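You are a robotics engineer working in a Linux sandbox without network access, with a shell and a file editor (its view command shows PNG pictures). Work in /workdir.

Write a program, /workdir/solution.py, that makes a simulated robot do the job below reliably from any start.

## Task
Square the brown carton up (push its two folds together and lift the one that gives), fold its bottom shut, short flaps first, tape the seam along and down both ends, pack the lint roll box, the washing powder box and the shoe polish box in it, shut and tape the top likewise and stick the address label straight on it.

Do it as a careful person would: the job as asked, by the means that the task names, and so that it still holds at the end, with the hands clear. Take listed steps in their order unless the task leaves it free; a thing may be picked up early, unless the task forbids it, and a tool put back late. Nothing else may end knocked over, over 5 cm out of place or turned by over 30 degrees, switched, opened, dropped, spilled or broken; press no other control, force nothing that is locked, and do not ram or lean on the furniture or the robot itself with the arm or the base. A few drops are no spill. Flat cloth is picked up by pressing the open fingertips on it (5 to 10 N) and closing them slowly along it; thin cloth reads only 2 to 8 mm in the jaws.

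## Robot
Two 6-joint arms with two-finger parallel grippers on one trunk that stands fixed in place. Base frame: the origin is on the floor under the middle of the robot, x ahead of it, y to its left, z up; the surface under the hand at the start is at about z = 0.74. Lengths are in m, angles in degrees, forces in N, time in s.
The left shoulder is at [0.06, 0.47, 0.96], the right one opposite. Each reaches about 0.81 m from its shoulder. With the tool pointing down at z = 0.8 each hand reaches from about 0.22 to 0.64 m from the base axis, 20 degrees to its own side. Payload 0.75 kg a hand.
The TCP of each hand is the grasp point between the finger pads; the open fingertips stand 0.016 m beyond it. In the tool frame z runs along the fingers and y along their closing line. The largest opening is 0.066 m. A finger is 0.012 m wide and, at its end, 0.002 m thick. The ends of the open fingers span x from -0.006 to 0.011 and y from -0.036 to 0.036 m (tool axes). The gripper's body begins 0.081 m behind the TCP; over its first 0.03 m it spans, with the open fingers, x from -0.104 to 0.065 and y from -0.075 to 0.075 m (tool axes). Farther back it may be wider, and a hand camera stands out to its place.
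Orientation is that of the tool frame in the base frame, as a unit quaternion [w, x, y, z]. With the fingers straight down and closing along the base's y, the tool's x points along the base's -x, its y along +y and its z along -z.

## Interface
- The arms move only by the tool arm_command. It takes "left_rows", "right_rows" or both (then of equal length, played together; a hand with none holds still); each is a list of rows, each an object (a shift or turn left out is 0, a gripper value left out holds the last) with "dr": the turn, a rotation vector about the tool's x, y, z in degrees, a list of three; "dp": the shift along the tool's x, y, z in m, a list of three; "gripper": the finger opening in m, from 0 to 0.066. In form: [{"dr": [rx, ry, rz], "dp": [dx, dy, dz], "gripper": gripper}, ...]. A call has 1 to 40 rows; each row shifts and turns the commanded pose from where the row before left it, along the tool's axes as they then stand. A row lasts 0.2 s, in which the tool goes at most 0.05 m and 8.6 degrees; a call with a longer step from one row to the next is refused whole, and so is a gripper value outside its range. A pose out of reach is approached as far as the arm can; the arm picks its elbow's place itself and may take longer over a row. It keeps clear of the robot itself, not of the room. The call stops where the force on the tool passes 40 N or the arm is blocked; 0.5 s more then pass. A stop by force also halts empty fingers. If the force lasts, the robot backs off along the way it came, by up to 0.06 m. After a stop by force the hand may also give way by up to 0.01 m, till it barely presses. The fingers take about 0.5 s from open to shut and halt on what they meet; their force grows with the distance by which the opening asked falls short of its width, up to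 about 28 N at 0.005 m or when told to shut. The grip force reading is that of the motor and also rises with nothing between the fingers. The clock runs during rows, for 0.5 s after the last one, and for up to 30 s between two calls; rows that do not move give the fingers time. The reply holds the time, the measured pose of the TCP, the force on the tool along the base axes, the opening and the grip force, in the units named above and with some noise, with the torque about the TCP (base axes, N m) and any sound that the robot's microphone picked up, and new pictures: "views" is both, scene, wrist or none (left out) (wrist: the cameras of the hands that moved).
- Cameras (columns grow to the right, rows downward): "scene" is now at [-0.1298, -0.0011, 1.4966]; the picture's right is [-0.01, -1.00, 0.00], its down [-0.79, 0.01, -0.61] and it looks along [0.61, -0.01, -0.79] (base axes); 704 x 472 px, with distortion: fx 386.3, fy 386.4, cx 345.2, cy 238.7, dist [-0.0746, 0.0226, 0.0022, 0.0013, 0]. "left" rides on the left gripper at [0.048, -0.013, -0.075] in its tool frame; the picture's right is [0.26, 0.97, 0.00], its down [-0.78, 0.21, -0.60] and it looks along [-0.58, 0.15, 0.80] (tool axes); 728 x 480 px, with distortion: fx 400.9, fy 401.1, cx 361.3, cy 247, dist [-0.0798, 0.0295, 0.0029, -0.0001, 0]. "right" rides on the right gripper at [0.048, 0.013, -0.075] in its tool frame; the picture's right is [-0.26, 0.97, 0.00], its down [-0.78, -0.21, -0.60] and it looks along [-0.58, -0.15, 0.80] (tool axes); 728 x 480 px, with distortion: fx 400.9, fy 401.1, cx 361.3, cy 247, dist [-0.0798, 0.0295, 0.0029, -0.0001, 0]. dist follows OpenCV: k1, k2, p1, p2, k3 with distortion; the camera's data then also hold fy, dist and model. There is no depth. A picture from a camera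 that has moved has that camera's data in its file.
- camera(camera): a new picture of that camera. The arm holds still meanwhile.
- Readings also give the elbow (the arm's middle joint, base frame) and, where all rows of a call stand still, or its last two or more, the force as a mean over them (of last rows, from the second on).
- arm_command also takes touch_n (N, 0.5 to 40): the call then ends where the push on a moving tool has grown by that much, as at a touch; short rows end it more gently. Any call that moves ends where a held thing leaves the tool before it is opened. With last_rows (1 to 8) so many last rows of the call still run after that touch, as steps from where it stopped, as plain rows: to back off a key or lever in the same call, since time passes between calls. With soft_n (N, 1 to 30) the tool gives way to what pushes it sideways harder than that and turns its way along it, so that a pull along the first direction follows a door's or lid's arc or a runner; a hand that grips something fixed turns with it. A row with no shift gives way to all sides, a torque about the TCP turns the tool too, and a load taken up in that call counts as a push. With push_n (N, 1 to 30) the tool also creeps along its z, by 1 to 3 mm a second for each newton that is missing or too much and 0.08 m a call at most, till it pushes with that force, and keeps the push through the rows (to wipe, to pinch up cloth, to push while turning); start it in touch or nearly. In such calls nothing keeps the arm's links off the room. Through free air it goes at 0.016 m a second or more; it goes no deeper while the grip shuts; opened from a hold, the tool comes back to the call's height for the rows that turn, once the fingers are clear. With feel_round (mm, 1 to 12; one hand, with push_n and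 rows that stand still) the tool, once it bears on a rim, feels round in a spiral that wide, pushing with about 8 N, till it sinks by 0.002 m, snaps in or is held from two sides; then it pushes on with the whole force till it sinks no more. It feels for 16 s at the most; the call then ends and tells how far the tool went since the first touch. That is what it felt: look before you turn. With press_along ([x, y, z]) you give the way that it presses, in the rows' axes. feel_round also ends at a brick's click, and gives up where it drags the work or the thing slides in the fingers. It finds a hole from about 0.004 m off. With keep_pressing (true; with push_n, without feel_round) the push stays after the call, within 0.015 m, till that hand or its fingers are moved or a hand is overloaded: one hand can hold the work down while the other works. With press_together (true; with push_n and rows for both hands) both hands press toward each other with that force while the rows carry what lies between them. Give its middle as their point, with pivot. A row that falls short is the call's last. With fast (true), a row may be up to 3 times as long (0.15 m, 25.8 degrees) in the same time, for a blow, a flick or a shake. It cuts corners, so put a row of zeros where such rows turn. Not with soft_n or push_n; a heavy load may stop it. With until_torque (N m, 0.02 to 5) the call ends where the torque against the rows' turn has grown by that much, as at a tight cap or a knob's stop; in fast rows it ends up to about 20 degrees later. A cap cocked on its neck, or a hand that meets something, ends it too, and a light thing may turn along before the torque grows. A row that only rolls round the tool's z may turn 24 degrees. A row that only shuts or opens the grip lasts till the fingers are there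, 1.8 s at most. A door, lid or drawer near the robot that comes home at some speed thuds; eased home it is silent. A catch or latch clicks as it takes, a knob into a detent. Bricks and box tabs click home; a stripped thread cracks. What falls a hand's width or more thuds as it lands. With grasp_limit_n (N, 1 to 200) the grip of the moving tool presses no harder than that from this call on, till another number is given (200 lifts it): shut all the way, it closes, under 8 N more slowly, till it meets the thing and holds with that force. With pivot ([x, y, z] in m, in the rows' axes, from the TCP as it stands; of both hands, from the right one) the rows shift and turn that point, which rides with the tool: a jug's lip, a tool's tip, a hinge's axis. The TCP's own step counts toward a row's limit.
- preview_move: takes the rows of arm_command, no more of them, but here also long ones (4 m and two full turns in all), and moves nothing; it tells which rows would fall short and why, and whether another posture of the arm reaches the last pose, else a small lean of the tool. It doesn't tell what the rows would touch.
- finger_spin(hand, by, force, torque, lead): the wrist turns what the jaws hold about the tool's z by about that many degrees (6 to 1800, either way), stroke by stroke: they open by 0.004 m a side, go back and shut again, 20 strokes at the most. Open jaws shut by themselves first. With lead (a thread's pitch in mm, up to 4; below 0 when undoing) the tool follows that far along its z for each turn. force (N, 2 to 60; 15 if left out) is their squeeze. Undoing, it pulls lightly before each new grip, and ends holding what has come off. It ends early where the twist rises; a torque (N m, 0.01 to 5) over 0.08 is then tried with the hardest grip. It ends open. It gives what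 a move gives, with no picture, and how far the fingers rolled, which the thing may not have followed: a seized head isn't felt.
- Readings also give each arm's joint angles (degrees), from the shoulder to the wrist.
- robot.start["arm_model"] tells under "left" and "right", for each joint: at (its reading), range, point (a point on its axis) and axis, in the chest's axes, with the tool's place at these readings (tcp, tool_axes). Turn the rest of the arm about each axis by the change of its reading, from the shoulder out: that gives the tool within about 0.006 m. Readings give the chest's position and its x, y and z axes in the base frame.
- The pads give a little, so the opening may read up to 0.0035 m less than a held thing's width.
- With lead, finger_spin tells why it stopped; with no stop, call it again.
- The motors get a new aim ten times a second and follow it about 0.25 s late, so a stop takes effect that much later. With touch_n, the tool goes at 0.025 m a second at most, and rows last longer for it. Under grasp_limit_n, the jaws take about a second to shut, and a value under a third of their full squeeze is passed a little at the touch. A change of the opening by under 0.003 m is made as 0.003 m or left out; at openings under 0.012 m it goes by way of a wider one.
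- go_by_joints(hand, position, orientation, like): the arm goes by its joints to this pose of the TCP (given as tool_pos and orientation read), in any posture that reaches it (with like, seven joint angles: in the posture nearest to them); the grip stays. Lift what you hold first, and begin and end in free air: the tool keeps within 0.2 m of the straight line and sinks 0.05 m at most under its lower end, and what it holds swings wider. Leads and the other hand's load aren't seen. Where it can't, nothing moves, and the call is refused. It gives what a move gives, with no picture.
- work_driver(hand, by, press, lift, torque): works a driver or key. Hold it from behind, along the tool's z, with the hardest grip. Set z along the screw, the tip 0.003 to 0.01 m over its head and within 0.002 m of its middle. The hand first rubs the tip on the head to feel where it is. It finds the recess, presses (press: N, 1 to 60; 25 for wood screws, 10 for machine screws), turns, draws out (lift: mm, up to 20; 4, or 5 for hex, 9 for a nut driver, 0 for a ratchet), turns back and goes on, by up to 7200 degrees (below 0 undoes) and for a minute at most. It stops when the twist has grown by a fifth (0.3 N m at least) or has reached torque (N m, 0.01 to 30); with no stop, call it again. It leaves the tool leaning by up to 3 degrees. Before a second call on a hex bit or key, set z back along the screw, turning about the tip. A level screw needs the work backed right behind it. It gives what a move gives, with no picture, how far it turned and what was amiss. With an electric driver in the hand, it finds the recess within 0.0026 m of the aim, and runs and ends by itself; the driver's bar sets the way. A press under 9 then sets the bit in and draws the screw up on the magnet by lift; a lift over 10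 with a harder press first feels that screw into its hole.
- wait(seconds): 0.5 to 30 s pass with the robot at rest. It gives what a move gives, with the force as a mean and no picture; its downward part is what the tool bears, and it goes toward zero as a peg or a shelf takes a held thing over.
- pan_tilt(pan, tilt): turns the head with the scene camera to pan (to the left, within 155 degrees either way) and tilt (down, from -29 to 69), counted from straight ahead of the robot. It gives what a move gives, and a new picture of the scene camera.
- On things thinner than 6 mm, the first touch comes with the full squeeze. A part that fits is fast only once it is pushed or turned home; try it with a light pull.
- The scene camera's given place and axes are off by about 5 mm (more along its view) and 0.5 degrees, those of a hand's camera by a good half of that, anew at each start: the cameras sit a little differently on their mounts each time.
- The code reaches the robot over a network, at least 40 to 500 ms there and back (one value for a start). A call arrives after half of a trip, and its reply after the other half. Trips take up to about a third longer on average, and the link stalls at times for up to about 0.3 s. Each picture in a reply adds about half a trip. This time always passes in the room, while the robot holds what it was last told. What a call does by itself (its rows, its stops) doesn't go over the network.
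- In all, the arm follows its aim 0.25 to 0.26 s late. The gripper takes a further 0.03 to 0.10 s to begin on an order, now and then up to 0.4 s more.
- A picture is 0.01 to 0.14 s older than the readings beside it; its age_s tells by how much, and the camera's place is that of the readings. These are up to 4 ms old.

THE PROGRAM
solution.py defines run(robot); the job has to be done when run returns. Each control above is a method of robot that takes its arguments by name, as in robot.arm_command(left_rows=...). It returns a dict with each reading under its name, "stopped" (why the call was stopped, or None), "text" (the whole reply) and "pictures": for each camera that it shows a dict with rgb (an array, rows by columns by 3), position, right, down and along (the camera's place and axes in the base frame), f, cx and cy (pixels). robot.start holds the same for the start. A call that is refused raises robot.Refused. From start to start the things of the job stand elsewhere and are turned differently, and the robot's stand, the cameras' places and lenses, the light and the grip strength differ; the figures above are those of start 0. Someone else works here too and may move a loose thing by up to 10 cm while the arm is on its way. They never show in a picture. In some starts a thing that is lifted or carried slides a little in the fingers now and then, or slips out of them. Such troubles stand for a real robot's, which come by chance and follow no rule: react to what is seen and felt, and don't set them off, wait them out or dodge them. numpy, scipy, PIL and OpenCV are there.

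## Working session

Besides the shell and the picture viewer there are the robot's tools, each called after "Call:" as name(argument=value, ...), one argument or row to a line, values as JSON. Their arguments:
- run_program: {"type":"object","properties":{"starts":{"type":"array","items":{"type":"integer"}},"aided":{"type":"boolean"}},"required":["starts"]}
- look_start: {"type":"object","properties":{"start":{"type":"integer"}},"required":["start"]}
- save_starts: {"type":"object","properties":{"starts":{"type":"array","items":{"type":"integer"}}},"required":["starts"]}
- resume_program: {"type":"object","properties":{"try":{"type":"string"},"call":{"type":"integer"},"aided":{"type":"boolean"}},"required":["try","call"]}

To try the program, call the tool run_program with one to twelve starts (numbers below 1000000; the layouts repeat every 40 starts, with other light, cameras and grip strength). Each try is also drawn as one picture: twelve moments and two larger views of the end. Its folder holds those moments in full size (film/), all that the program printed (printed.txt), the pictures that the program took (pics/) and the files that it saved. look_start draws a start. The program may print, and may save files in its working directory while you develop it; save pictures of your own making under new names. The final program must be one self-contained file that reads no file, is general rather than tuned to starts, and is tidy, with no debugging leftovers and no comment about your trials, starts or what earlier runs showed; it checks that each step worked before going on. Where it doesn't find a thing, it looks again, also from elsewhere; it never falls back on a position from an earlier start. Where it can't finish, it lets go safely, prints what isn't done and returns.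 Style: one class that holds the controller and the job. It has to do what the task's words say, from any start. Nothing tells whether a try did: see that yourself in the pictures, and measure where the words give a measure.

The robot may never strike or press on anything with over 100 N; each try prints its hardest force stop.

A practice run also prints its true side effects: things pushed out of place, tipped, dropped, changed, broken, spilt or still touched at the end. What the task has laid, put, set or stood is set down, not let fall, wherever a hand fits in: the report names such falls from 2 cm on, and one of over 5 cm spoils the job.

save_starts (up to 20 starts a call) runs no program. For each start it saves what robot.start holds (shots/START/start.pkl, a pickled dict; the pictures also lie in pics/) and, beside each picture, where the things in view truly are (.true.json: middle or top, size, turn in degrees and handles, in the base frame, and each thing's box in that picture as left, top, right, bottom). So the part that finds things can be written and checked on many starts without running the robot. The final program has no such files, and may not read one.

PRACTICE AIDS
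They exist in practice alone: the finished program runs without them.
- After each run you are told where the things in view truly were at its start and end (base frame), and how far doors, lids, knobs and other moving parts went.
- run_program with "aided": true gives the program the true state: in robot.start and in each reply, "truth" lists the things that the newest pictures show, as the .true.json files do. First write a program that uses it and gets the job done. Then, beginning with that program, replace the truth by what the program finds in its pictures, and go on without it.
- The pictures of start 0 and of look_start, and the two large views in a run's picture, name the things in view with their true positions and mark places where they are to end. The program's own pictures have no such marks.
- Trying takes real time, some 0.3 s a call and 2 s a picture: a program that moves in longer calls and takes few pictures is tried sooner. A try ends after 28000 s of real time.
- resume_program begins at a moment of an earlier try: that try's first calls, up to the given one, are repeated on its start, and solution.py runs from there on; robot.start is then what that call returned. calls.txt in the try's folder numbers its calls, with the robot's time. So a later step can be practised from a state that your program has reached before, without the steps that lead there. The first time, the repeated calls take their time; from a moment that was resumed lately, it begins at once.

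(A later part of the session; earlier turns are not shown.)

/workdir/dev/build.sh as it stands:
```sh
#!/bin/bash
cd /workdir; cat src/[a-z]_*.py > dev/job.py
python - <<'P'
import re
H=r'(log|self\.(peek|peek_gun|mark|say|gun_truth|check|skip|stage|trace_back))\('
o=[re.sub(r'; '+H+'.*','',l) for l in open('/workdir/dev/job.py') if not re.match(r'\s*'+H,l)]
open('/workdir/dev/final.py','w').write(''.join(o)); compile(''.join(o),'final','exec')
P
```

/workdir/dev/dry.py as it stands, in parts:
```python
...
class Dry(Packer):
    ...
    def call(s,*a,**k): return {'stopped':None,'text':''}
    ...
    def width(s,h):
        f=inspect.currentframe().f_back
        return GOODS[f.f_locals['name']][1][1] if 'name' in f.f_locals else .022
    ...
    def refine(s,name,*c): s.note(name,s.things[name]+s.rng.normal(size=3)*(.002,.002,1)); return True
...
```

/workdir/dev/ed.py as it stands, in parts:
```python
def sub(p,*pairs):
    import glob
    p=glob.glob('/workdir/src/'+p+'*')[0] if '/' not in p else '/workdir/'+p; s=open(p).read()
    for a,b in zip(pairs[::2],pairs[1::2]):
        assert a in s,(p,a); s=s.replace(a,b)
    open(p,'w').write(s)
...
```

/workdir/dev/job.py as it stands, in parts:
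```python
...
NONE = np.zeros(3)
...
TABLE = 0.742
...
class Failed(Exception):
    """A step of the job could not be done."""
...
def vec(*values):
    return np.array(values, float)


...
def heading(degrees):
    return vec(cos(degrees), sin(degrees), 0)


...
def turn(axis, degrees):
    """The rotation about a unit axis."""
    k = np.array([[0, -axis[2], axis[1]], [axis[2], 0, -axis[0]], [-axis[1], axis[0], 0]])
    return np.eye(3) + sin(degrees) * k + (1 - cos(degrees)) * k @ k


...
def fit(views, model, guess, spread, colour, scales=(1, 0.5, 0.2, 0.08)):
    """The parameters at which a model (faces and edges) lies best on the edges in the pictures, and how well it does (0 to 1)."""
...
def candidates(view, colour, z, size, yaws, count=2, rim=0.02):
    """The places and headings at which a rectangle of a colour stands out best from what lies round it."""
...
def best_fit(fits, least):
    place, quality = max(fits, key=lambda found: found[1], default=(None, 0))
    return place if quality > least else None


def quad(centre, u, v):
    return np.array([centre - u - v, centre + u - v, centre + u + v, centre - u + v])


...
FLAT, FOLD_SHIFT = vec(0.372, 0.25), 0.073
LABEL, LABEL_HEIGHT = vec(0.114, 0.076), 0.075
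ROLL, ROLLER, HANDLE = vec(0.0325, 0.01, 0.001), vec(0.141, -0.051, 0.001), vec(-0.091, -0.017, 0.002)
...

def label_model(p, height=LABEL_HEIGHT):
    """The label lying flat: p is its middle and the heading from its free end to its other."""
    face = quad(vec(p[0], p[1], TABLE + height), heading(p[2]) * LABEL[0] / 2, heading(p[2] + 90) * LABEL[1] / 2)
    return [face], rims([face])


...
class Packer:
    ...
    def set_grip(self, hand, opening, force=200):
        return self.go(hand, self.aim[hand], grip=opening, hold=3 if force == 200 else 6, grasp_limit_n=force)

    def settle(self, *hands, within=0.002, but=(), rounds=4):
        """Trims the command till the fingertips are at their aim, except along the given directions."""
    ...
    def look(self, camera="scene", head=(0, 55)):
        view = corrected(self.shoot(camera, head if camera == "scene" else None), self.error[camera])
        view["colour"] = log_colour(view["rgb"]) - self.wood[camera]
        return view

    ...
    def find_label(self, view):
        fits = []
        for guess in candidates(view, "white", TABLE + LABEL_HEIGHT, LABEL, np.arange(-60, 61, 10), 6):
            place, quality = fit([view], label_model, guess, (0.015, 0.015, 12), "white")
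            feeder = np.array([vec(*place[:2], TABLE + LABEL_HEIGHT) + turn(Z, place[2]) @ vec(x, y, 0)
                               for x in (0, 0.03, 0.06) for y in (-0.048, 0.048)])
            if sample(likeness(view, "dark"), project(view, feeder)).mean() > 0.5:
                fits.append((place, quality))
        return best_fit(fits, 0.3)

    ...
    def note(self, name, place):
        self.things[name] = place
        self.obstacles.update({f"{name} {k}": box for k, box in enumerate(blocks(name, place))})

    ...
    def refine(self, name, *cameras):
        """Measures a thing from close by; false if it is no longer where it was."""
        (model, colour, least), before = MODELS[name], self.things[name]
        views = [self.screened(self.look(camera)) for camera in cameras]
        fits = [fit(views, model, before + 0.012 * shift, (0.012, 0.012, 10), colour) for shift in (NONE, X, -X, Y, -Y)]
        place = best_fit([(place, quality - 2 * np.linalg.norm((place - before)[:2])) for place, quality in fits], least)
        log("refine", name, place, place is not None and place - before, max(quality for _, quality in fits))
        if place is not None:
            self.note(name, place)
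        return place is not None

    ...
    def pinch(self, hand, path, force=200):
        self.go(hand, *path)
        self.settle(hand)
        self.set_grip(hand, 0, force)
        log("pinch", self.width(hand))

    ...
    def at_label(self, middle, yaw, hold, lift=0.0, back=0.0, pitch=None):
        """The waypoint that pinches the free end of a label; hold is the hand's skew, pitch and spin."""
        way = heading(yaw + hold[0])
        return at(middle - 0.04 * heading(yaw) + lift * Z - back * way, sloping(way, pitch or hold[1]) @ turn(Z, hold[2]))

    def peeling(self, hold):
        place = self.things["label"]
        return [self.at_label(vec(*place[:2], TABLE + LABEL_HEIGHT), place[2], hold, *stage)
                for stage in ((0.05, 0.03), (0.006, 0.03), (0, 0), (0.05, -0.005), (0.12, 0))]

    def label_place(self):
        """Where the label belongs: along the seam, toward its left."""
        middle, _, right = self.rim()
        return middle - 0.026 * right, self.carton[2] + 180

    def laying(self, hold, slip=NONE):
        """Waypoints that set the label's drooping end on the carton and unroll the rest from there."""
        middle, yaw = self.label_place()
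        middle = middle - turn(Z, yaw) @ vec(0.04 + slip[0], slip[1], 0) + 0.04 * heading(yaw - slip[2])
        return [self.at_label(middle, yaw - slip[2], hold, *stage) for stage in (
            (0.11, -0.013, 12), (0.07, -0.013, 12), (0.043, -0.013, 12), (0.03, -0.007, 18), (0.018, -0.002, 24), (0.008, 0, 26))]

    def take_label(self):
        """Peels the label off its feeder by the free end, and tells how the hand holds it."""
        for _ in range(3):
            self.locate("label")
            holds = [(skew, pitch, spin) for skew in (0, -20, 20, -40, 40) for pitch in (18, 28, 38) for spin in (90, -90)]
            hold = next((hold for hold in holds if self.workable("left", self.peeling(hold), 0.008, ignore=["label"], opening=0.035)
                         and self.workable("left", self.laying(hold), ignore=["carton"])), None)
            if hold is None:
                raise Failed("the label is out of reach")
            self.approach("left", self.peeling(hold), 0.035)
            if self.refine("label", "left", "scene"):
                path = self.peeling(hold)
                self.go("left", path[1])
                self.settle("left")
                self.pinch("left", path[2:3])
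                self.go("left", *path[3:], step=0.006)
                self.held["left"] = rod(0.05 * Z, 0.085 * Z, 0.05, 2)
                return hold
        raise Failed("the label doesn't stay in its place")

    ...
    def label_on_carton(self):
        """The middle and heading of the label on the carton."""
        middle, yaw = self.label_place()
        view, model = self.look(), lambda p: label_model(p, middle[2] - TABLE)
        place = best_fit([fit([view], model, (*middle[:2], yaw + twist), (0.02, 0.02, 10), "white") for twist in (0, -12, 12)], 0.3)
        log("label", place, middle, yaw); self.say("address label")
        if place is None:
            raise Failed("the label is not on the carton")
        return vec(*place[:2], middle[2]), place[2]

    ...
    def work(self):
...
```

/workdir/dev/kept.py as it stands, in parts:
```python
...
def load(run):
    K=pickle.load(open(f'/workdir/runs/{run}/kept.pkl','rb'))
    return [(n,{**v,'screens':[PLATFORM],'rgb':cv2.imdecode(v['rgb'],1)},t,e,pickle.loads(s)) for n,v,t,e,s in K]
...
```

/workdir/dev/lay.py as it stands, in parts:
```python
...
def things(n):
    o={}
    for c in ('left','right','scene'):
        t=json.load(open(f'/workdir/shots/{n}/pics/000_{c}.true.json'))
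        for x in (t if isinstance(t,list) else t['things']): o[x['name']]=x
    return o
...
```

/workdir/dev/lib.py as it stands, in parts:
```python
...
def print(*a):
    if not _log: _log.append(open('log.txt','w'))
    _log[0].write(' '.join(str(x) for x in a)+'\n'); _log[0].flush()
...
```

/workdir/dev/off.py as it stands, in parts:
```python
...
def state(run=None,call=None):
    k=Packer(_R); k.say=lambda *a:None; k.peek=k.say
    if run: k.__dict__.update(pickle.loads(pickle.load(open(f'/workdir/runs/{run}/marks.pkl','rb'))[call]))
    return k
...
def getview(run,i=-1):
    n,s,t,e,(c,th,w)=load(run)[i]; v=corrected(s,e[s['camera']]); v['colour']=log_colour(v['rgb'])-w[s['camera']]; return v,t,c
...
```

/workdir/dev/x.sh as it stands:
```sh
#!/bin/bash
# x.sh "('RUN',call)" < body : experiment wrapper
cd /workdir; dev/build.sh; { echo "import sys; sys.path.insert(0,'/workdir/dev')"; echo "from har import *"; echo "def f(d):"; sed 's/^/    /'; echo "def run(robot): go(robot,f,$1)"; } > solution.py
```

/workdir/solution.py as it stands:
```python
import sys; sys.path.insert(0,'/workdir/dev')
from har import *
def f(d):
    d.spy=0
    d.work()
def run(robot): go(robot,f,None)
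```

```bash
cd /workdir && cat dev/ed.py && cp -r src tmp/src_184 && python - <<'E'
import sys; sys.path.insert(0,'dev')
from ed import *
sub('c_','''def label_model(p, height=LABEL_HEIGHT):
    """The label lying flat: p is its middle and the heading from its free end to its other."""
    face = quad(vec(p[0], p[1], TABLE + height),''','''def label_model(p):
    """The label lying flat: p is its middle, the heading from its free end to its other, and its height."""
    face = quad(vec(p[0], p[1], p[3]),''',
 'LABEL, LABEL_HEIGHT = vec(0.114, 0.076), 0.075','LABEL, FEEDER_TOP = vec(0.114, 0.076), TABLE + 0.075')
sub('e_','''candidates(view, "white", TABLE + LABEL_HEIGHT, LABEL''','''candidates(view, "white", FEEDER_TOP, LABEL''',
 '''fit([view], label_model, guess, (0.015, 0.015, 12), "white")''','''fit([view], label_model, (*guess, FEEDER_TOP), (0.015, 0.015, 12, 1e-4), "white")''',
 '''vec(*place[:2], TABLE + LABEL_HEIGHT) + turn''','''vec(*place[:2], FEEDER_TOP) + turn''',
 '''        fits = [fit(views, model, before + 0.012 * shift, (0.012, 0.012, 10), colour) for shift in (NONE, X, -X, Y, -Y)]
''','''        fits = [fit(views, model, np.r_[before[:3] + 0.012 * shift, before[3:]], (0.012, 0.012, 10, 0.004)[:len(before)], colour)
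                for shift in (NONE, X, -X, Y, -Y)]
''')
sub('k_','''self.at_label(vec(*place[:2], TABLE + LABEL_HEIGHT), place[2]''','''self.at_label(place[[0, 1, 3]], place[2]''',
'''        middle, yaw = self.label_place()
        view, model = self.look(), lambda p: label_model(p, middle[2] - TABLE)
        place = best_fit([fit([view], model, (*middle[:2], yaw + twist), (0.02, 0.02, 10), "white") for twist in (0, -12, 12)], 0.3)
''','''        view, (middle, yaw) = self.look(), self.label_place()
        place = best_fit([fit([view], label_model, (*middle[:2], yaw + twist, middle[2]), (0.02, 0.02, 10, 1e-4), "white")
                          for twist in (0, -12, 12)], 0.3)
''','''        return vec(*place[:2], middle[2]), place[2]''','''        return place[[0, 1, 3]], place[2]''')
E
dev/build.sh; cat > dev/f1.py <<'E'
from off import *
import glob,re
job.log=lambda *a:None
for d in sorted(glob.glob('/workdir/runs/1[78]*')):
    run=d.split('/')[-1]
    try: L=load(run)
    except Exception: continue
    txt=open(d+'/log.txt').read()
    m=re.search(r'mark (\d+) STAGE9',txt)
    if not m: continue
    n9=int(m.group(1))
    idx=[i for i,l in enumerate(L) if l[0]>n9]
    li=next((i for i in idx if L[i][1]['camera']=='left'),None)
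    if li is None: continue
    k=state(run,n9)
    v0,t,_=getview(run,li-1); vl,_,_=getview(run,li); vs,_,_=getview(run,li+1)
    T=t['address label']; tr=vec(*T['centre'][:2],T['yaw']+90)
    def e(p): 
        d=turn(Z,tr[2]).T@vec(*(p[:3]-tr)[:2],0); return f"{d[0]*1000:4.0f} {d[1]*1000:3.0f} {p[2]-tr[2]:4.1f} {(p[3]-.817)*1000:3.0f}"
    p0=k.find_label(v0); k.note('label',p0)
    k.look=lambda c='scene':{'left':vl,'scene':vs}[c]
    ok=k.refine('label','left','scene')
    old=np.array(re.search(r'refine label \[(.*?)\]',txt).group(1).split(),float)
    print(run,'|',e(p0),'|',e(k.things['label']),ok,'| old',e(np.r_[old,.817]),re.search(r'label slip \[(.*?)\]',txt).group(1),flush=True)
E
cd dev && OMP_NUM_THREADS=1 timeout 550 python f1.py
```

```text
def sub(p,*pairs):
    import glob
    p=glob.glob('/workdir/src/'+p+'*')[0] if '/' not in p else '/workdir/'+p; s=open(p).read()
    for a,b in zip(pairs[::2],pairs[1::2]):
        assert a in s,(p,a); s=s.replace(a,b)
    open(p,'w').write(s)
def method(name,text):
    """replace a def (top level or method) by text"""
    import glob,re
    for p in glob.glob('/workdir/src/*.py'):
        s=open(p).read(); m=re.search(r'^( *)def '+name+r'\(',s,re.M)
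        if not m or len(m.group(1))>4: continue
        e=re.search(r'\n\n+(?= {0,%d}\S)'%len(m.group(1)),s[m.start():]); end=m.start()+e.start()+1 if e else len(s)
        open(p,'w').write(s[:m.start()]+text.strip('\n')+'\n'+s[end:] if text else s[:m.start()].rstrip('\n')+'\n'+s[end:]); return
    raise KeyError(name)
170_start43 |    1  -1 -0.4   0 |    3  -1  0.8  -1 True | old   -3  -1  0.6   0  0.008  0.005 -2.423 15.882
170_start56 |   -7 -10 -0.3   0 |   -7  -9  1.5  -1 True | old   -8  -8  1.1   0  0.002  0.001 -1.939 15.189
170_start61 |    2  -3  0.0   0 |    2  -3  0.1   0 True | old    3  -3  0.4   0  0.002  0.004 -2.466 16.813
170_start67 |   -3  -7 -1.4   0 |   -4  -7 -1.4   1 True | old   -3  -6 -1.3   0  0.003  0.004 -2.148 15.244
172_start55 |   -4  -7 -0.7   0 |   -4  -9 -0.9  -1 True | old   -5  -9 -1.0   0  0.004  0.003 -0.54  15.711
174_start57 |  -11  -1  0.2   0 |  -12   1  0.9  -3 True | old  -15  -2  0.1   0  0.003  0.003 -2.108 15.01 
174_start58 |   -7   4 -0.4   0 |   -7   3 -0.0  -3 True | old  -13   6 -0.3   0  0.003 -0.003 -0.161 15.826
174_start59 |    5   2 -0.2   0 |    2   1 -0.3   4 True | old    3   2  0.2   0  0.001  0.002 -2.657 15.754
174_start62 |   -0   6  0.9   0 |   -1   3  0.0   3 True | old    6   2 -1.8   0 -0.003  0.003 -0.595 15.555
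174_start63 |   -5  -4 -0.1   0 |   -1  -3  1.0  -5 True | old   -1  -4  0.4   0  0.002  0.002 -1.194 16.283
177_start119 |   -3   0 -0.1   0 |   -3  -1 -0.8   2 True | old   -1  -0 -0.7   0  0.002  0.003 -0.666 16.254
177_start65 |   -6  -2 -0.6   0 |   -6  -2  1.0  -3 True | old  -12  -3  0.0   0  0.006  0.006 -0.471 15.247
177_start66 |    2   1  0.1   0 |    0   0  1.1   0 True | old    1   0  1.1   0  0.002  0.001 -2.255 15.482
177_start69 |    1  -1 -0.1   0 |    2  -2  0.3  -0 True | old   -2  -2  0.7   0  0.002  0.005 -1.799 15.701
177_start70 |    2  -8 -0.1   0 |    9  -9  0.5  -2 True | old    4  -8  1.3   0 -0.001  0.001 -2.436 15.093
182_start74 |    3   8  0.4   0 |   -5   6  2.1   3 True | old    5   4 -0.5   0 -0.001  0.003 -0.928 16.549
182_start75 |   -4  -5 -0.3   0 |   -6  -2  0.4  -2 True | old   -9  -3  0.6   0  0.006  0.002  2.446 16.778
182_start77 |   -8   4  0.7   0 |  -10   6  0.7  -2 True | old  -12   4  1.0   0  0.005  0.001  3.58  17.118
182_start78 |   -3 -12 -1.2   0 |    4 -12  0.1  -3 True | old   -5 -13 -0.7   0  0.006  0.006 -1.311 15.067
183_start71 |   -3  -4 -0.3   0 |   -3  -6 -0.4  -3 True | old   -6  -6 -0.6   0  0.006  0.003 -0.263 14.725
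184_start103 |   -3  -3 -0.1   0 |   -1  -3  0.9  -4 True | old    2  -4  0.6   0 -0.     0.002 -1.603 15.398
184_start108 |  -10   3  0.2   0 |  -10   4  1.2  -3 True | old   -9   2  0.2   0  0.001  0.005 -0.119 15.952
184_start111 |   -4  -4 -0.2   0 |   -4  -6 -0.8  -1 True | old   -5  -6 -1.0   0  0.002  0.002 -0.853 14.71 
184_start73 |   -2  -1 -0.9   0 |   -3  -1  0.3   0 True | old   -3  -2  0.4   0  0.002  0.005 -2.328 15.494
184_start99 |    4   0 -0.1   0 |    3  -1  0.1   2 True | old   11  -2 -1.4   0 -0.001  0.002 -9.389 16.02 
```

```bash
cd /workdir && python - <<'E'
import sys; sys.path.insert(0,'dev')
from ed import *
sub('k_','''    def take_label(self):''','''    def pinch_label(self, hold):
        """Pinches the label's free end, farther out if the fingers catch the feeder's lip with it."""
        place = self.things["label"]
        self.go("left", self.peeling(hold)[1])
        self.settle("left")
        for _ in range(3):
            self.pinch("left", self.peeling(hold)[2:3])
            self.call("wait", seconds=0.5); log("lip", self.width("left"))
            if self.width("left") < 0.003:
                return
            self.set_grip("left", 0.035)
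            place[:2] -= 0.006 * heading(place[2])[:2]
        raise Failed("the label's end can't be pinched")

    def take_label(self):''','''                path = self.peeling(hold)
                self.go("left", path[1])
                self.settle("left")
                self.pinch("left", path[2:3])
                self.go("left", *path[3:], step=0.006)
''','''                self.pinch_label(hold)
                self.go("left", *self.peeling(hold)[3:], step=0.006)
''')
E
dev/x.sh "('184_start99',808)" <<'E'
r=d.refine
def refine(name,*c):
    ok=r(name,*c); d.things['label'][:2]+=0.009*heading(d.things['label'][2])[:2]; return ok
d.refine=refine
d.spy=0
d.work()
E
```

```text
(no output)
```

Call:
resume_program(
  try="184_start99",
  call=808,
  aided=true,
)

```text
start 99: the program ran to its end; ended at 1590 s after 22 calls; force stops 0; side effects: post label is still touched; picture: runs/185_start99/film.png
truly, at the start (base frame, m): lint roll box middle [0.546, 0.043, 0.763], turned -137.0 degrees; brown carton inside top [0.296, -0.026, 0.818], turned -93.0 degrees; washing powder box middle [0.602, -0.115, 0.76], turned -83.0 degrees; shoe polish box middle [0.529, -0.245, 0.758], turned -49.0 degrees; address label middle [0.423, 0.242, 0.815], turned -83.0 degrees; brown carton left wall middle [0.343, 0.007, 0.748], turned to 2.0 degrees (shut 90.0, open 0.0); brown carton left bottom flap middle [0.258, 0.011, 0.748], turned to 0.0 degrees (shut 90.0, open 0.0); brown carton left top flap middle [0.428, 0.002, 0.748], turned to 0.0 degrees (shut 90.0, open 0.0); label feeder middle [0.448, 0.245, 0.777], turned -83.0 degrees; brown carton front bottom flap middle [0.252, -0.024, 0.742], turned to 0.0 degrees (shut 90.0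, open 0.0); brown carton front top flap middle [0.43, -0.033, 0.742], turned to 0.0 degrees (shut 90.0, open 0.0); brown carton back wall middle [0.333, -0.178, 0.751], turned to 178.0 degrees (shut 90.0, open 0.0); brown carton back bottom flap middle [0.244, -0.173, 0.751], turned to 0.0 degrees (shut 90.0, open 0.0); brown carton back top flap middle [0.422, -0.183, 0.751], turned to 0.0 degrees (shut 90.0, open 0.0); red tape gun middle [0.395, -0.397, 0.769], turned 0.0 degrees
truly, at the end (base frame, m): brown carton middle [0.443, -0.092, 0.792], turned -45.0 degrees; address label middle [0.415, -0.13, 0.893], turned -135.0 degrees; brown carton front top flap middle [0.416, -0.119, 0.843], turned to 90.3 degrees (shut 90.0, open 0.0); brown carton back top flap middle [0.362, -0.175, 0.843], turned to 90.2 degrees (shut 90.0, open 0.0); brown carton right wall middle [0.468, -0.226, 0.792], turned to 89.2 degrees (shut 90.0, open 0.0); brown carton right top flap middle [0.441, -0.2, 0.834], turned to 98.2 degrees (shut 90.0, open 0.0); brown carton left wall middle [0.31, -0.068, 0.792], turned to 89.2 degrees (shut 90.0, open 0.0); brown carton back wall middle [0.335, -0.202, 0.792], turned to 90.8 degrees (shut 90.0, open 0.0); red tape gun middle [0.384, -0.401, 0.769], turned -2.0 degrees; brown carton right bottom flap middle [0.441, -0.199, 0.745], turned to 89.7 degrees (shut 90.0, open 0.0); label feeder middle [0.448, 0.245, 0.777], turned -84.0 degrees; leaflet middle [0.808, -0.038, 0.873], turned -89.0 degrees
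truly, parts that move: brown carton left wall turns from 90 (shut) to 0 (open) degrees: 2 at the start, 2 to 135 on the way, 89.2 at the end; brown carton left bottom flap turns from 90 (shut) to 0 (open) degrees: 0 at the start, -13.4 to 101.4 on the way, 89.7 at the end; brown carton left top flap turns from 90 (shut) to 0 (open) degrees: 0 at the start, -13.8 to 99.9 on the way, 90 at the end; brown carton front bottom flap turns from 90 (shut) to 0 (open) degrees: 0 at the start, -0.5 to 90.9 on the way, 90 at the end; brown carton front top flap turns from 90 (shut) to 0 (open) degrees: 0 at the start, -92.4 to 90.3 on the way, 90.3 at the end; brown carton back wall turns from 90 (shut) to 0 (open) degrees: 178 at the start, 45 to 178 on the way, 90.8 at the end; brown carton back bottom flap turns from 90 (shut) to 0 (open) degrees: 0 at the start, -9 to 90.4 on the way, 90 at the end; brown carton back top flap turns from 90 (shut) to 0 (open) degrees: 0 at the start, -1.1 to 90.8 on the way, 90.2 at the end
```

```bash
cd /workdir && cut -c1-200 runs/185_start99/log.txt
```

```text
refine label [0.427 0.241 6.982 0.819] [ 0.    -0.002  0.152  0.002] 0.6205413932148991
pinch 0.005
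lip 0.005
pinch 0.0
lip 0.0
stayed [  0.394  -0.149 135.21    0.222  90.     90.     90.     90.   ] 0.3985563415476604
#828 T KB=90 KT=90 carton:[0.443, -0.092, 0.792] y-45 t90 fB=90 fT=90 lB=90 lT=90 lw=89 rB=90 rT=98
  File "/workdir/dev/job.py", line 2330, in stick_label
    self.settle("left"); self.mark("over")
                         ~~~~~~~~~^^^^^^^^
  File "/workdir/dev/har.py", line 22, in mark
    s.marks[s.n]=pickle.dumps(st); pickle.dump(s.marks,open('marks.pkl','wb')); log(f'== mark {s.n} {name} t={s.reading["time"]:.0f}')
                 ~~~~~~~~~~~~^^^^
AttributeError: Can't get local object 'f.<locals>.refine'
```

```bash
cd /workdir && cat src/g_square.py src/h_flaps.py
```

```text
    # Squaring the carton up

    def shutting_room(self, things):
        return [clearance(things, [on_table(place, size) for size in ((2 * LONG, 2 * SHORT, 0.1), (0.36, 0.07, 0.1))]) for place in SHUTTING]

    def shutting_place(self):
        return SHUTTING[np.minimum(self.shutting_room(self.blocks_of("gun", "label")), 0.035).argmax()]

    def at_folds(self, place, gap=0.0, lift=0.0, angle=0.0, push=0.0):
        """Waypoints with a fingertip at each fold of the flat carton, as it opens by an angle."""
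        along, fold = heading(place[2]), 0.15 * (Z * sin(angle) + heading(place[2]) * (1 - cos(angle)))
        middle, thrust = vec(*place[:2], TABLE + lift), push * unit(FLAT[0] * along - fold)
        roll = np.interp(place[2], (90, 114), (0.05, 0.45))
        return {hand: at(middle - SIDE[hand] * along * (FLAT[0] / 2 + gap) + rise, turn(along, roll * max(0, lean - 10))
                         @ frame(SIDE[hand] * along * sin(lean) - Z * cos(lean), y=along), FOLD_TIP[hand], SIDE[hand] * thrust)
                for hand, lean, rise in (("left", max(10, angle - 50), (0.003 + 0.0001 * angle) * Z), ("right", 6, fold + 0.008 * Z))}

    def at_corners(self, tube, gap=0.0, lift=0.0, effort=0.0):
        """Waypoints with the left fingertips behind the opened carton's left fold, and the right ones astride its right fold."""
        along, angle = heading(tube[2]), tube[3]
        push, press = (effort * np.interp(angle, (30, 75, 92, 128), forces) for forces in ((5, 5, 5, 0), (2, 4, 19, 13)))
        corner = vec(*tube[:2], TABLE + 0.006 + lift) - 0.112 * along + 0.152 * (Z * sin(angle) - along * cos(angle))
        inward = 0.035 + 0.02 * cos(max(angle, 60)) / sin(max(angle, 60)) - gap
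        return {"left": loaded(self.at_folds(tube[:3] - FOLD_SHIFT * along, gap, lift + self.felt["left"], angle)["left"],
                               -(push + effort) * along - effort * Z),
                "right": at(corner + inward * along, frame(along * sin(30) - Z * cos(30), y=along),
                            vec(0.0025, CORNER_OPENING["right"] / 2, 0.016), push * along - press * Z)}

    def opening_paths(self, place):
        return self.each_hand([self.at_folds(place, 0.014, 0.07)] + [self.at_folds(place, 0.014, 0.01, angle) for angle in (0, 25, 50, 72)])

    def raising_paths(self, tube, goal):
        return self.each_hand([self.at_corners(tube, 0.012, 0.05), self.at_corners(tube, 0.012, 0.01), self.at_corners(goal, 0.012, 0.01)])

    def squarable(self, place):
        """Whether the arms can open the flat carton at a place, raise it there and stand it up."""
        opened, square = (vec(*(place + shift * heading(place[2])), angle) for shift, angle in ((FOLD_SHIFT, 22), (-0.01, 92)))
        return (all(self.workable(hand, paths[hand], ignore=["flat", *GOODS], opening=FOLD_OPENING[hand])
                    for paths in (self.opening_paths(place), self.raising_paths(opened, square)) for hand in HANDS)
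                and self.workable("right", self.standing_path(vec(*(place - 0.04 * heading(place[2])), 80))))

    def squaring_zones(self, place):
        """The parts of the table that are needed to bring the flat carton to a place, square it there and stand it up."""
        shutting = self.shutting_place()
        return ([blocks("flat", via)[0] for via in np.linspace(self.things["flat"], place, 5)[1:]]
                + [on_table(place, (0.45, 0.06, 0.1)), on_table((STANDING + shutting) / 2, (0.26, 0.2, 0.1))])

    def squaring_place(self, bother, fixed):
        """The place to square the carton at: clear of the fixed blocks and most boxes, and worth the bother of sliding it."""
        start, choices = self.things["flat"], []
        least = min(0.008, clearance(fixed, blocks("flat", start)))
        grid = itertools.product(np.arange(0.34, 0.43, 0.02), np.arange(-0.18, 0.03, 0.015), range(78, 126, 6))
        for place in [start, *np.array(list(grid))]:
            zones = self.squaring_zones(place)
            if place[0] > 0.332 and footprint(zones[3])[:, 0].min() > 0.19 and clearance(fixed, zones[3:]) > 0:
                in_the_way = sum(clearance(self.blocks_of(name), zones) < 0.002 for name in GOODS)
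                choices.append((in_the_way + max(0, 2 - clearance(fixed, zones[3:]) / 0.01) + abs(place[2] - 100) / 100
                                + max(0, least - clearance(fixed, zones)) / 0.003 + abs(place[1] + 0.08) * 3
                                + bother * (place is not start), tuple(place)))
        for _, place in sorted(choices):
            if self.squarable(vec(*place)):
                return vec(*place)
        raise Failed("there is no room to square the carton")

    def make_room(self):
        """Clears the boxes away and slides the flat carton to where it can be squared."""
        stuck = []
        for bother in (0.4, 0.8, 1.5, 2, 3, 5, 9, 20):
            place, shutting = self.squaring_place(bother, self.blocks_of("gun", "label", *stuck)), self.shutting_place()
            if not self.clear(self.squaring_zones(place) + [on_table(place, (0.1, 0.07, 0.1), (0.22, 0))]
                              + [on_table(shutting, size) for size in ((0.26, 0.19, 0.1), (0.38, 0.08, 0.1))]):
                self.locate(*GOODS)
                stuck = self.boxes_in(self.squaring_zones(place))
            elif np.all(np.abs(place - self.things["flat"]) < (0.008, 0.008, 3)):
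                return
            else:
                self.slide("flat", place)
        raise Failed("the flat carton doesn't get to a free place")

    def open_up(self, push):
        """Pushes the folds together and lifts the right one; tells by what angle the carton stays open.

        Only a push on the upper layer opens it, so the right hand's inner finger rests on top as a depth gauge."""
        before = self.things["flat"]
        for hand, path in self.opening_paths(before).items():
            self.approach(hand, path, FOLD_OPENING[hand])
        if not self.refine("flat", "scene", *HANDS) or np.linalg.norm(self.things["flat"][:2] - before[:2]) > 0.012:
            return 0
        place = self.things["flat"]
        self.together(self.at_folds(place, 0.014, 0.01))
        self.settle(*HANDS, within=0.0015)
        self.move({hand: [loaded(low, -2 * Z)] for hand, low in self.at_folds(place, 0.014, -0.008).items()}, step=0.005, hold=2)
        self.felt = {hand: self.pose(hand)[0][2] - low[0][2] for hand, low in self.at_folds(place).items()}
        log("lifts", self.felt)

        def fold(stages, down=0.0):
            self.move({hand: [loaded(self.at_folds(place, 0, self.felt[hand], *stage)[hand], -down * Z * (hand == "right"))
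                              for stage in stages] for hand in HANDS}, step=0.005, hold=1)
            return np.linalg.norm(self.point("left") - self.point("right"))

        fold([(0, 3)], 2)
        span = fold([(0, push)], 2)
        fold([(5, push)])
        fold([(11, push)])
        gives = fold([(20, 12), (35, 7)]) < span - 0.007; log("gives", span - np.linalg.norm(self.point("left") - self.point("right")))
        stages = [(45, 5), (60, 5), (72, 4), (60, 2), (45, 0), (35, 0)] if gives else [(0, 5), (0, 0)]
        fold(stages)
        self.together(*(self.at_folds(place, 0.012, lift, stages[-1][0]) for lift in (0.005, 0.06)))
        self.things["tube"] = vec(*(place + FOLD_SHIFT * heading(place[2])), 22)
        self.forget("flat")
        self.enclose_tube()
        return self.find_tube()

    def enclose_tube(self):
        self.obstacles["carton"] = bounds(tube_model(self.things["tube"])[0], self.things["tube"][2])

    def tube_stayed(self):
        """Measures the carton on its side past the arms; false if it is no longer where it was."""
        before = self.things["tube"]
        place, quality = fit_card(self.look(), tube_model, [before], (0.02, 0.02, 8, 10))
        log("tube", place, quality); self.say()
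        stayed = quality > 0.15 and np.all(np.abs(place - before) < (0.015, 0.015, 7, 10))
        if stayed:
            self.things["tube"] = (before + place) / 2
        return stayed

    def find_tube(self):
        """Measures the carton on its side with the arms out of the way, and tells by what angle it is open."""
        self.rest(*HANDS)
        guesses = [vec(*self.things["tube"][:3], angle) for angle in (4, 18, 32, 50, 70, 85, 100)]
        for view in self.views():
            place, quality = fit_card(view, tube_model, guesses, (0.02, 0.02, 8, 10), search=True)
            log("found tube", place, quality); self.say()
            if quality > 0.18:
                self.things["tube"] = place
                self.enclose_tube()
                return place[3]
        raise Failed("the carton is lost from sight")

    def overbend(self, end):
        """Raises the opened carton by its folds, then carries its top past square and back, so that the creases stay square.

        The right hand first presses a sagging carton lower, which brings the outer finger surely behind the fold."""
        def stages():
            tube = vec(*self.things["tube"][:3], np.interp(self.things["tube"][3], (0, 12, 30, 70, 180), (0, 10, 15, 70, 180)))
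            along = heading(tube[2])
            shift = np.clip(along @ (tube[:3] - self.things["flat"]) + 0.01, 0, max(0, 75 - tube[3]) * 0.004)
            return np.r_[np.linspace(tube, (*(tube[:3] - shift * along), 75), 6), [(*(tube[:3] - shift * along), 92)]]

        for hand, path in self.raising_paths(*stages()[[0, -1]]).items():
            self.approach(hand, path, CORNER_OPENING[hand])
        if not self.tube_stayed():
            return
        tubes = stages()
        along = heading(tubes[0, 2])
        self.together(self.at_corners(tubes[0], 0.012, 0.01))
        self.settle(*HANDS)
        self.together(self.at_corners(tubes[0], 0.012), self.at_corners(tubes[0]), step=0.005, hold=1); self.peek()
        self.together(*(self.at_corners(tube, effort=1) for tube in tubes), step=0.006, hold=1); self.peek()
        self.go("left", *(shifted(self.aim["left"], out * along + up * Z) for out, up in ((0.01, 0.01), (0.03, 0.1), (0.14, 0.16))))
        self.go("right", *(self.at_corners(vec(*tubes[-1, :3], angle), effort=1)["right"] for angle in np.linspace(100, end, 5)), step=0.008, hold=1); self.peek()
        self.go("right", *(self.at_corners(vec(*tubes[-1, :3], angle), gap, lift)["right"] for angle, gap, lift in
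                           ((120, 0, 0), (105, 0, 0), (92, 0.003, 0.003), (92, 0.025, 0.06))), step=0.008)

    def square_up(self):
        angle, push, end = 0, 15, 131
        for _ in range(10):
            if angle < 7:
                self.make_room(); self.mark("flat")
                angle, push = self.open_up(push), min(push + 1, 20); self.mark("opened")
            else:
                self.overbend(end)
                angle = self.find_tube()
                if abs(angle - 90) < end - 115:
                    return
                end = min(end + 4 * (angle > 50), 142)
            if angle < 7:
                self.rest(*HANDS)
                self.forget("carton")
                self.locate("flat", *GOODS)
        raise Failed("the carton doesn't stay square")

    def standing_path(self, tube):
        """The right hand's waypoints that lift the carton by its upper bottom flap and stand it on its top flaps."""
        along, ahead = heading(tube[2]), heading(tube[2] - 90)
        first = vec(*tube[:2], TABLE + 0.003) + 0.153 * (Z * sin(tube[3]) - along * cos(tube[3])) - 0.104 * ahead
        last = vec(*STANDING[:2], 0) + SHORT * heading(STANDING[2] - 100)

        def hold(point, yaw, pitch):
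            return at(point, turn(Z, yaw - 90) @ turn(Y, pitch) @ frame(X, x=-Y), NONE)

        path = [hold(first - 0.07 * ahead + 0.03 * Z, tube[2], 35), hold(first, tube[2], 35)]
        for share, pitch, z in ((0.06, 50, 0.23), (0.23, 70, 0.28), (0.5, 88, 0.285), (0.9, 100, 0.26), (1, 98, 0.236),
                                (1, 92, 0.229), (1, 85, 0.285)):
            point = first + (last - first) * share
            path.append(hold(vec(*point[:2], TABLE + z), tube[2] + (STANDING[2] - tube[2]) * share, pitch))
        return path

    def stand_up(self):
        for _ in range(4):
            self.approach("right", self.standing_path(self.things["tube"]), OPEN)
            if self.tube_stayed():
                path = self.standing_path(self.things["tube"])
                self.pinch("right", path[:2])
                if self.width("right") > 0.001 and self.go("right", *path[2:-1], step=0.012, angle=4, hold=1):
                    self.set_grip("right", 0.05)
                    self.go("right", path[-1])
                    break
                self.let_go("right", away=0.03 * Z - 0.05 * self.aim["right"][1][:, 2])
            self.find_tube()
        self.stand(STANDING, 0)
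        self.carton[3] = -12
        self.find_carton()

    # The standing carton. Its sides are the near and far end and the right and left long side.

    def stand(self, place, lower):
        """Notes where the carton stands with its upper flaps open; lower is the angle of the flaps beneath."""
        self.carton, self.lower = np.r_[place[:3], np.zeros(5)], lower
        self.height = TABLE + WALL + (0.001 if lower else FLAP)
        self.enclose()

    def follow_carton(self):
        """Finds the standing carton again, past the arms, in case it has been knocked aside."""
        if self.carton is not None:
            place, quality = self.fit_carton(self.look(), search=True)
            if quality > 0.22:
                self.carton = place
                self.enclose()

    def enclose(self):
        self.obstacles["carton"] = bounds(carton_model(self.height, self.lower)(self.carton)[0], self.carton[2])

    def fit_carton(self, view, search=False):
        spread = 0.02, 0.02, 10, 2 if self.lower else 12, 8, 8, 8, 8
        place, quality = fit_card(view, carton_model(self.height, self.lower), [self.carton], spread, search)
        return np.r_[place[:4], self.carton[4:]], quality

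    def carton_stayed(self, within=0.012):
        """Measures the carton past the arms; false if it is no longer where it was."""
        place, quality = self.fit_carton(self.look())
        log("stayed", place, quality); self.say()
        stayed = quality > 0.15 and np.all(np.abs(place - self.carton)[:3] < vec(1, 1, 500) * within)
        if stayed:
            self.carton = place
        return stayed

    def find_carton(self):
        """Measures the carton with the arms out of the way, and searches for it if need be."""
        self.rest(*HANDS)
        for view in self.views():
            place, quality = self.fit_carton(view, search=True)
            log("carton", place, quality); self.say()
            if quality > 0.18:
                self.carton = place
                return self.enclose()
        raise Failed("the carton is lost from sight")

    def get_ready(self, plan, *openings):
        """Takes hands to the start of the paths that plan gives, and again if the carton has been moved meanwhile."""
        for _ in range(3):
            for (hand, path), opening in zip(plan().items(), itertools.cycle(openings)):
                self.approach(hand, path, opening)
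            if self.carton_stayed():
                return plan()
            self.find_carton()
        raise Failed("the carton doesn't stay in its place")

    def rim(self):
        """The middle of the carton's upper face and the ways from there to its near end and to its right side."""
        return vec(*self.carton[:2], self.height + WALL + 0.001), heading(self.carton[2]), heading(self.carton[2] + 90 + self.carton[3])

    def together(self, *stages, **options):
        return self.move({hand: [stage[hand] for stage in stages] for hand in HANDS}, **options)

    def at_short_flaps(self, place, lift=0.0):
        """Waypoints that pinch both upright short flaps; the place is the carton's x, y, heading and skew."""
        centre, along = vec(*place[:2], self.height + WALL + 0.05 + lift), heading(place[2])
        normal, right = heading(place[2] + place[3]), heading(place[2] + place[3] + 90)
        return {"left": at(centre + along * (LONG - 0.002) + normal * 0.012, frame(-normal * sin(18) - Z * cos(18), x=right), NONE),
                "right": at(centre - along * (LONG - 0.002), frame(-right * sin(12) - Z * cos(12), x=right), NONE)}

    def pinch(self, hand, path, force=200):
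        self.go(hand, *path)
        self.settle(hand)
        self.set_grip(hand, 0, force)
        log("pinch", self.width(hand))

    def carry_carton(self, goal):
        """Carries the open carton to a goal by its short flaps and sets it square; the right hand keeps its hold."""
        def plan():
            return self.each_hand([self.at_short_flaps(*stage) for stage in ((self.carton, 0.06), (self.carton,), (place,), (place, 0.06))])

        place = vec(*goal, 0 if self.lower else 2)
        for _ in range(3):
            for hand, path in reversed(self.get_ready(plan, 0.05).items()):
                self.pinch(hand, path[:2])
            stages = self.at_short_flaps(self.carton, 0.006), self.at_short_flaps(place, 0.006), self.at_short_flaps(place)
            if min(map(self.width, HANDS)) > 0.001 and self.together(*stages, step=0.008, angle=3, hold=1):
                self.carton[:4] = place; self.peek()
                self.let_go("left", 0.05)
                return self.enclose()
            span = self.point("left") - self.point("right")
            self.carton[:3] = *(self.point("right") + span / 2)[:2], azimuth(span)
            self.enclose()
            for hand in HANDS:
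                self.let_go(hand, 0.05)
            self.find_carton()
        raise Failed("the carton slips from the fingers")

    def on_flap(self, side, angle, radius, offset=0.0, clear=0.0):
        """A point over a flap's outside, at a radius from its hinge; the offset goes to the left side or the near end."""
        middle, along, right = self.rim()
        out = (along, -along, right, -right)[side]
        hinge = middle + (out * (LONG - 0.002) - right * offset - 0.004 * Z if side < 2 else out * (SHORT - 0.002) + along * offset - 0.001 * Z)
        return hinge + radius * (Z * cos(angle) - out * sin(angle)) + clear * (out * cos(angle) + Z * sin(angle))

    def folding(self, flap):
        """Waypoints that fold a flap in. The finger's side bears down on its edge, so the carton doesn't slide."""
        way, offset, end = ((180, 0.01, 62), (-40, 0.04, 85), (-80, -0.01, 88), (130, 0.03, 80))[flap]
        way, start = heading(self.carton[2] + way), np.clip(self.carton[4 + flap], -25, 45)
        path = [at(self.on_flap(flap, angle, FLAP, offset), sloping(way, np.interp(angle, (-25, 0, 20, 60, 88), (-22, 0, 3, 18, 36))),
                   vec(0.014, 0, -0.004), -(3, 4.5)[flap > 1] / sin(max(angle, 35)) * Z) for angle in np.linspace(start, end, 7)]
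        return [shifted(path[0], 0.04 * Z), shifted(path[0], 0.012 * Z), shifted(path[0], NONE), *path]

    def fold(self, hand, flap):
        """Creases a flap, which then springs half way back."""
        self.approach(hand, self.folding(flap), 0)
        self.carton_stayed(0.03)
        path = self.folding(flap)
        self.go(hand, *path[:2])
        self.settle(hand)
        self.go(hand, *path[2:6], step=0.006); self.peek()
        self.go(hand, *path[6:], step=0.006, hold=1); self.peek()
        self.go(hand, *(shifted(path[-k], lift * Z) for k, lift in ((2, -0.005), (3, 0), (4, 0.005), (4, 0.03))), step=0.01); self.peek()
        self.carton[4 + flap] = 27 if flap == NEAR else 42

    def lift_off(self, hand, height=0.07):
        back = -unit(self.aim[hand][1][:, 2] * (1, 1, 0))
        self.go(hand, shifted(self.aim[hand], 0.02 * Z + 0.003 * back), shifted(self.aim[hand], height * Z + 0.03 * back), step=0.012)

    def pressing(self, flap, axes, tip, radius, offset, end, force):
        """Waypoints on which a fingertip presses a creased flap down to an angle."""
        path = [at(self.on_flap(flap, angle, radius, offset, 0.002), axes, tip, -force * np.interp(angle, (50, 90), (0, 1)) * Z)
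                for angle in np.linspace(self.carton[4 + flap], end, 6)]
        return [shifted(path[0], 0.055 * Z), *path]

    def press(self, hand, path):
        """Presses flaps down along a path, and makes sure that they went."""
        if not self.go(hand, *path, step=0.008, hold=1) or self.pose(hand)[0][2] > path[-1][0][2] + 0.018:
            raise Failed("a flap doesn't go down")
        log("press", (self.pose(hand)[0] - path[-1][0]) * 1000)

    def hold_down(self, hand, flap):
        """Keeps the near or the right flap shut with the fingertips."""
        self.carton_stayed(0.03)
        way, pitch, *press = (180, 35, 0.042, 0.03, 100, 6) if flap == NEAR else (-65, 58, 0.05, -0.035, 90, 11)
        path = self.pressing(flap, sloping(heading(self.carton[2] + way), pitch), vec(0.011, 0, 0.016), *press)
        self.go(hand, path[0])
        self.settle(hand)
        self.press(hand, path[1:]); self.peek()
        self.carton[4 + flap] = press[2]

    def crease_far_flap(self):
        """Pinches the far flap against its wall, so that it stays in."""
        def plan():
            middle, along, right = self.rim()
            axes = frame(-right * sin(12) - Z * cos(12), x=right)
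            inner = vec(0.0025, np.sign(axes[:, 1] @ along) * 0.034, 0.015)
            return self.pressing(FAR, axes, inner, 0.05, 0.005, 135, 4) + [at(self.on_flap(FAR, 180, 0.042, 0.005), axes)]

        self.approach("right", plan(), OPEN)
        self.carton_stayed(0.03)
        path = plan()
        self.go("right", path[0])
        self.settle("right")
        self.press("right", path[1:]); self.peek()
        self.set_grip("right", 0, 10); self.peek()
        self.set_grip("right", OPEN)
        self.go("right", *(shifted(waypoint, NONE) for waypoint in path[-2::-1]), step=0.012); self.peek()
        self.carton[4 + FAR] = 98

    def straddling(self):
        """Waypoints that press the left flap shut too, with a fingertip of the left hand on each long flap."""
        middle, along, right = self.rim()
        holds = [at(middle + 0.065 * along, sloping(heading(self.carton[2] + way), pitch), vec(0.011, 0, 0.016), -17 * Z)
                 for way, pitch in ((185, 58), (195, 58), (195, 35))]
        return self.easiest("left", [[shifted(hold, z * Z - t * right) for z, t in ((0.09, 0.014), (0.04, 0.014), (0.02, 0.004), (0, 0))]
                                     + [hold] for hold in holds])

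    def fold_flaps(self):
        """Folds the upper flaps in, the short ones first; the left hand ends holding them shut."""
        self.fold("left", NEAR)
        self.hold_down("left", NEAR)
        self.let_go("right", away=0.055 * Z)
        self.fold("right", FAR)
        self.crease_far_flap(); self.mark("far")
        self.fold("right", RIGHT)
        self.hold_down("right", RIGHT)
        self.lift_off("left", 0.11); self.mark("right")
        self.fold("left", LEFT)
        self.hold_shut()
        self.lift_off("right")

    def hold_shut(self):
        self.approach("left", self.straddling(), OPEN)
        self.carton_stayed(0.03)
        path = self.straddling()
        self.go("left", path[0])
        self.settle("left")
        self.press("left", path[1:]); self.peek()
        self.set_grip("left", 0.045); self.peek()
        self.carton[4:] = 90
        self.enclose()
```

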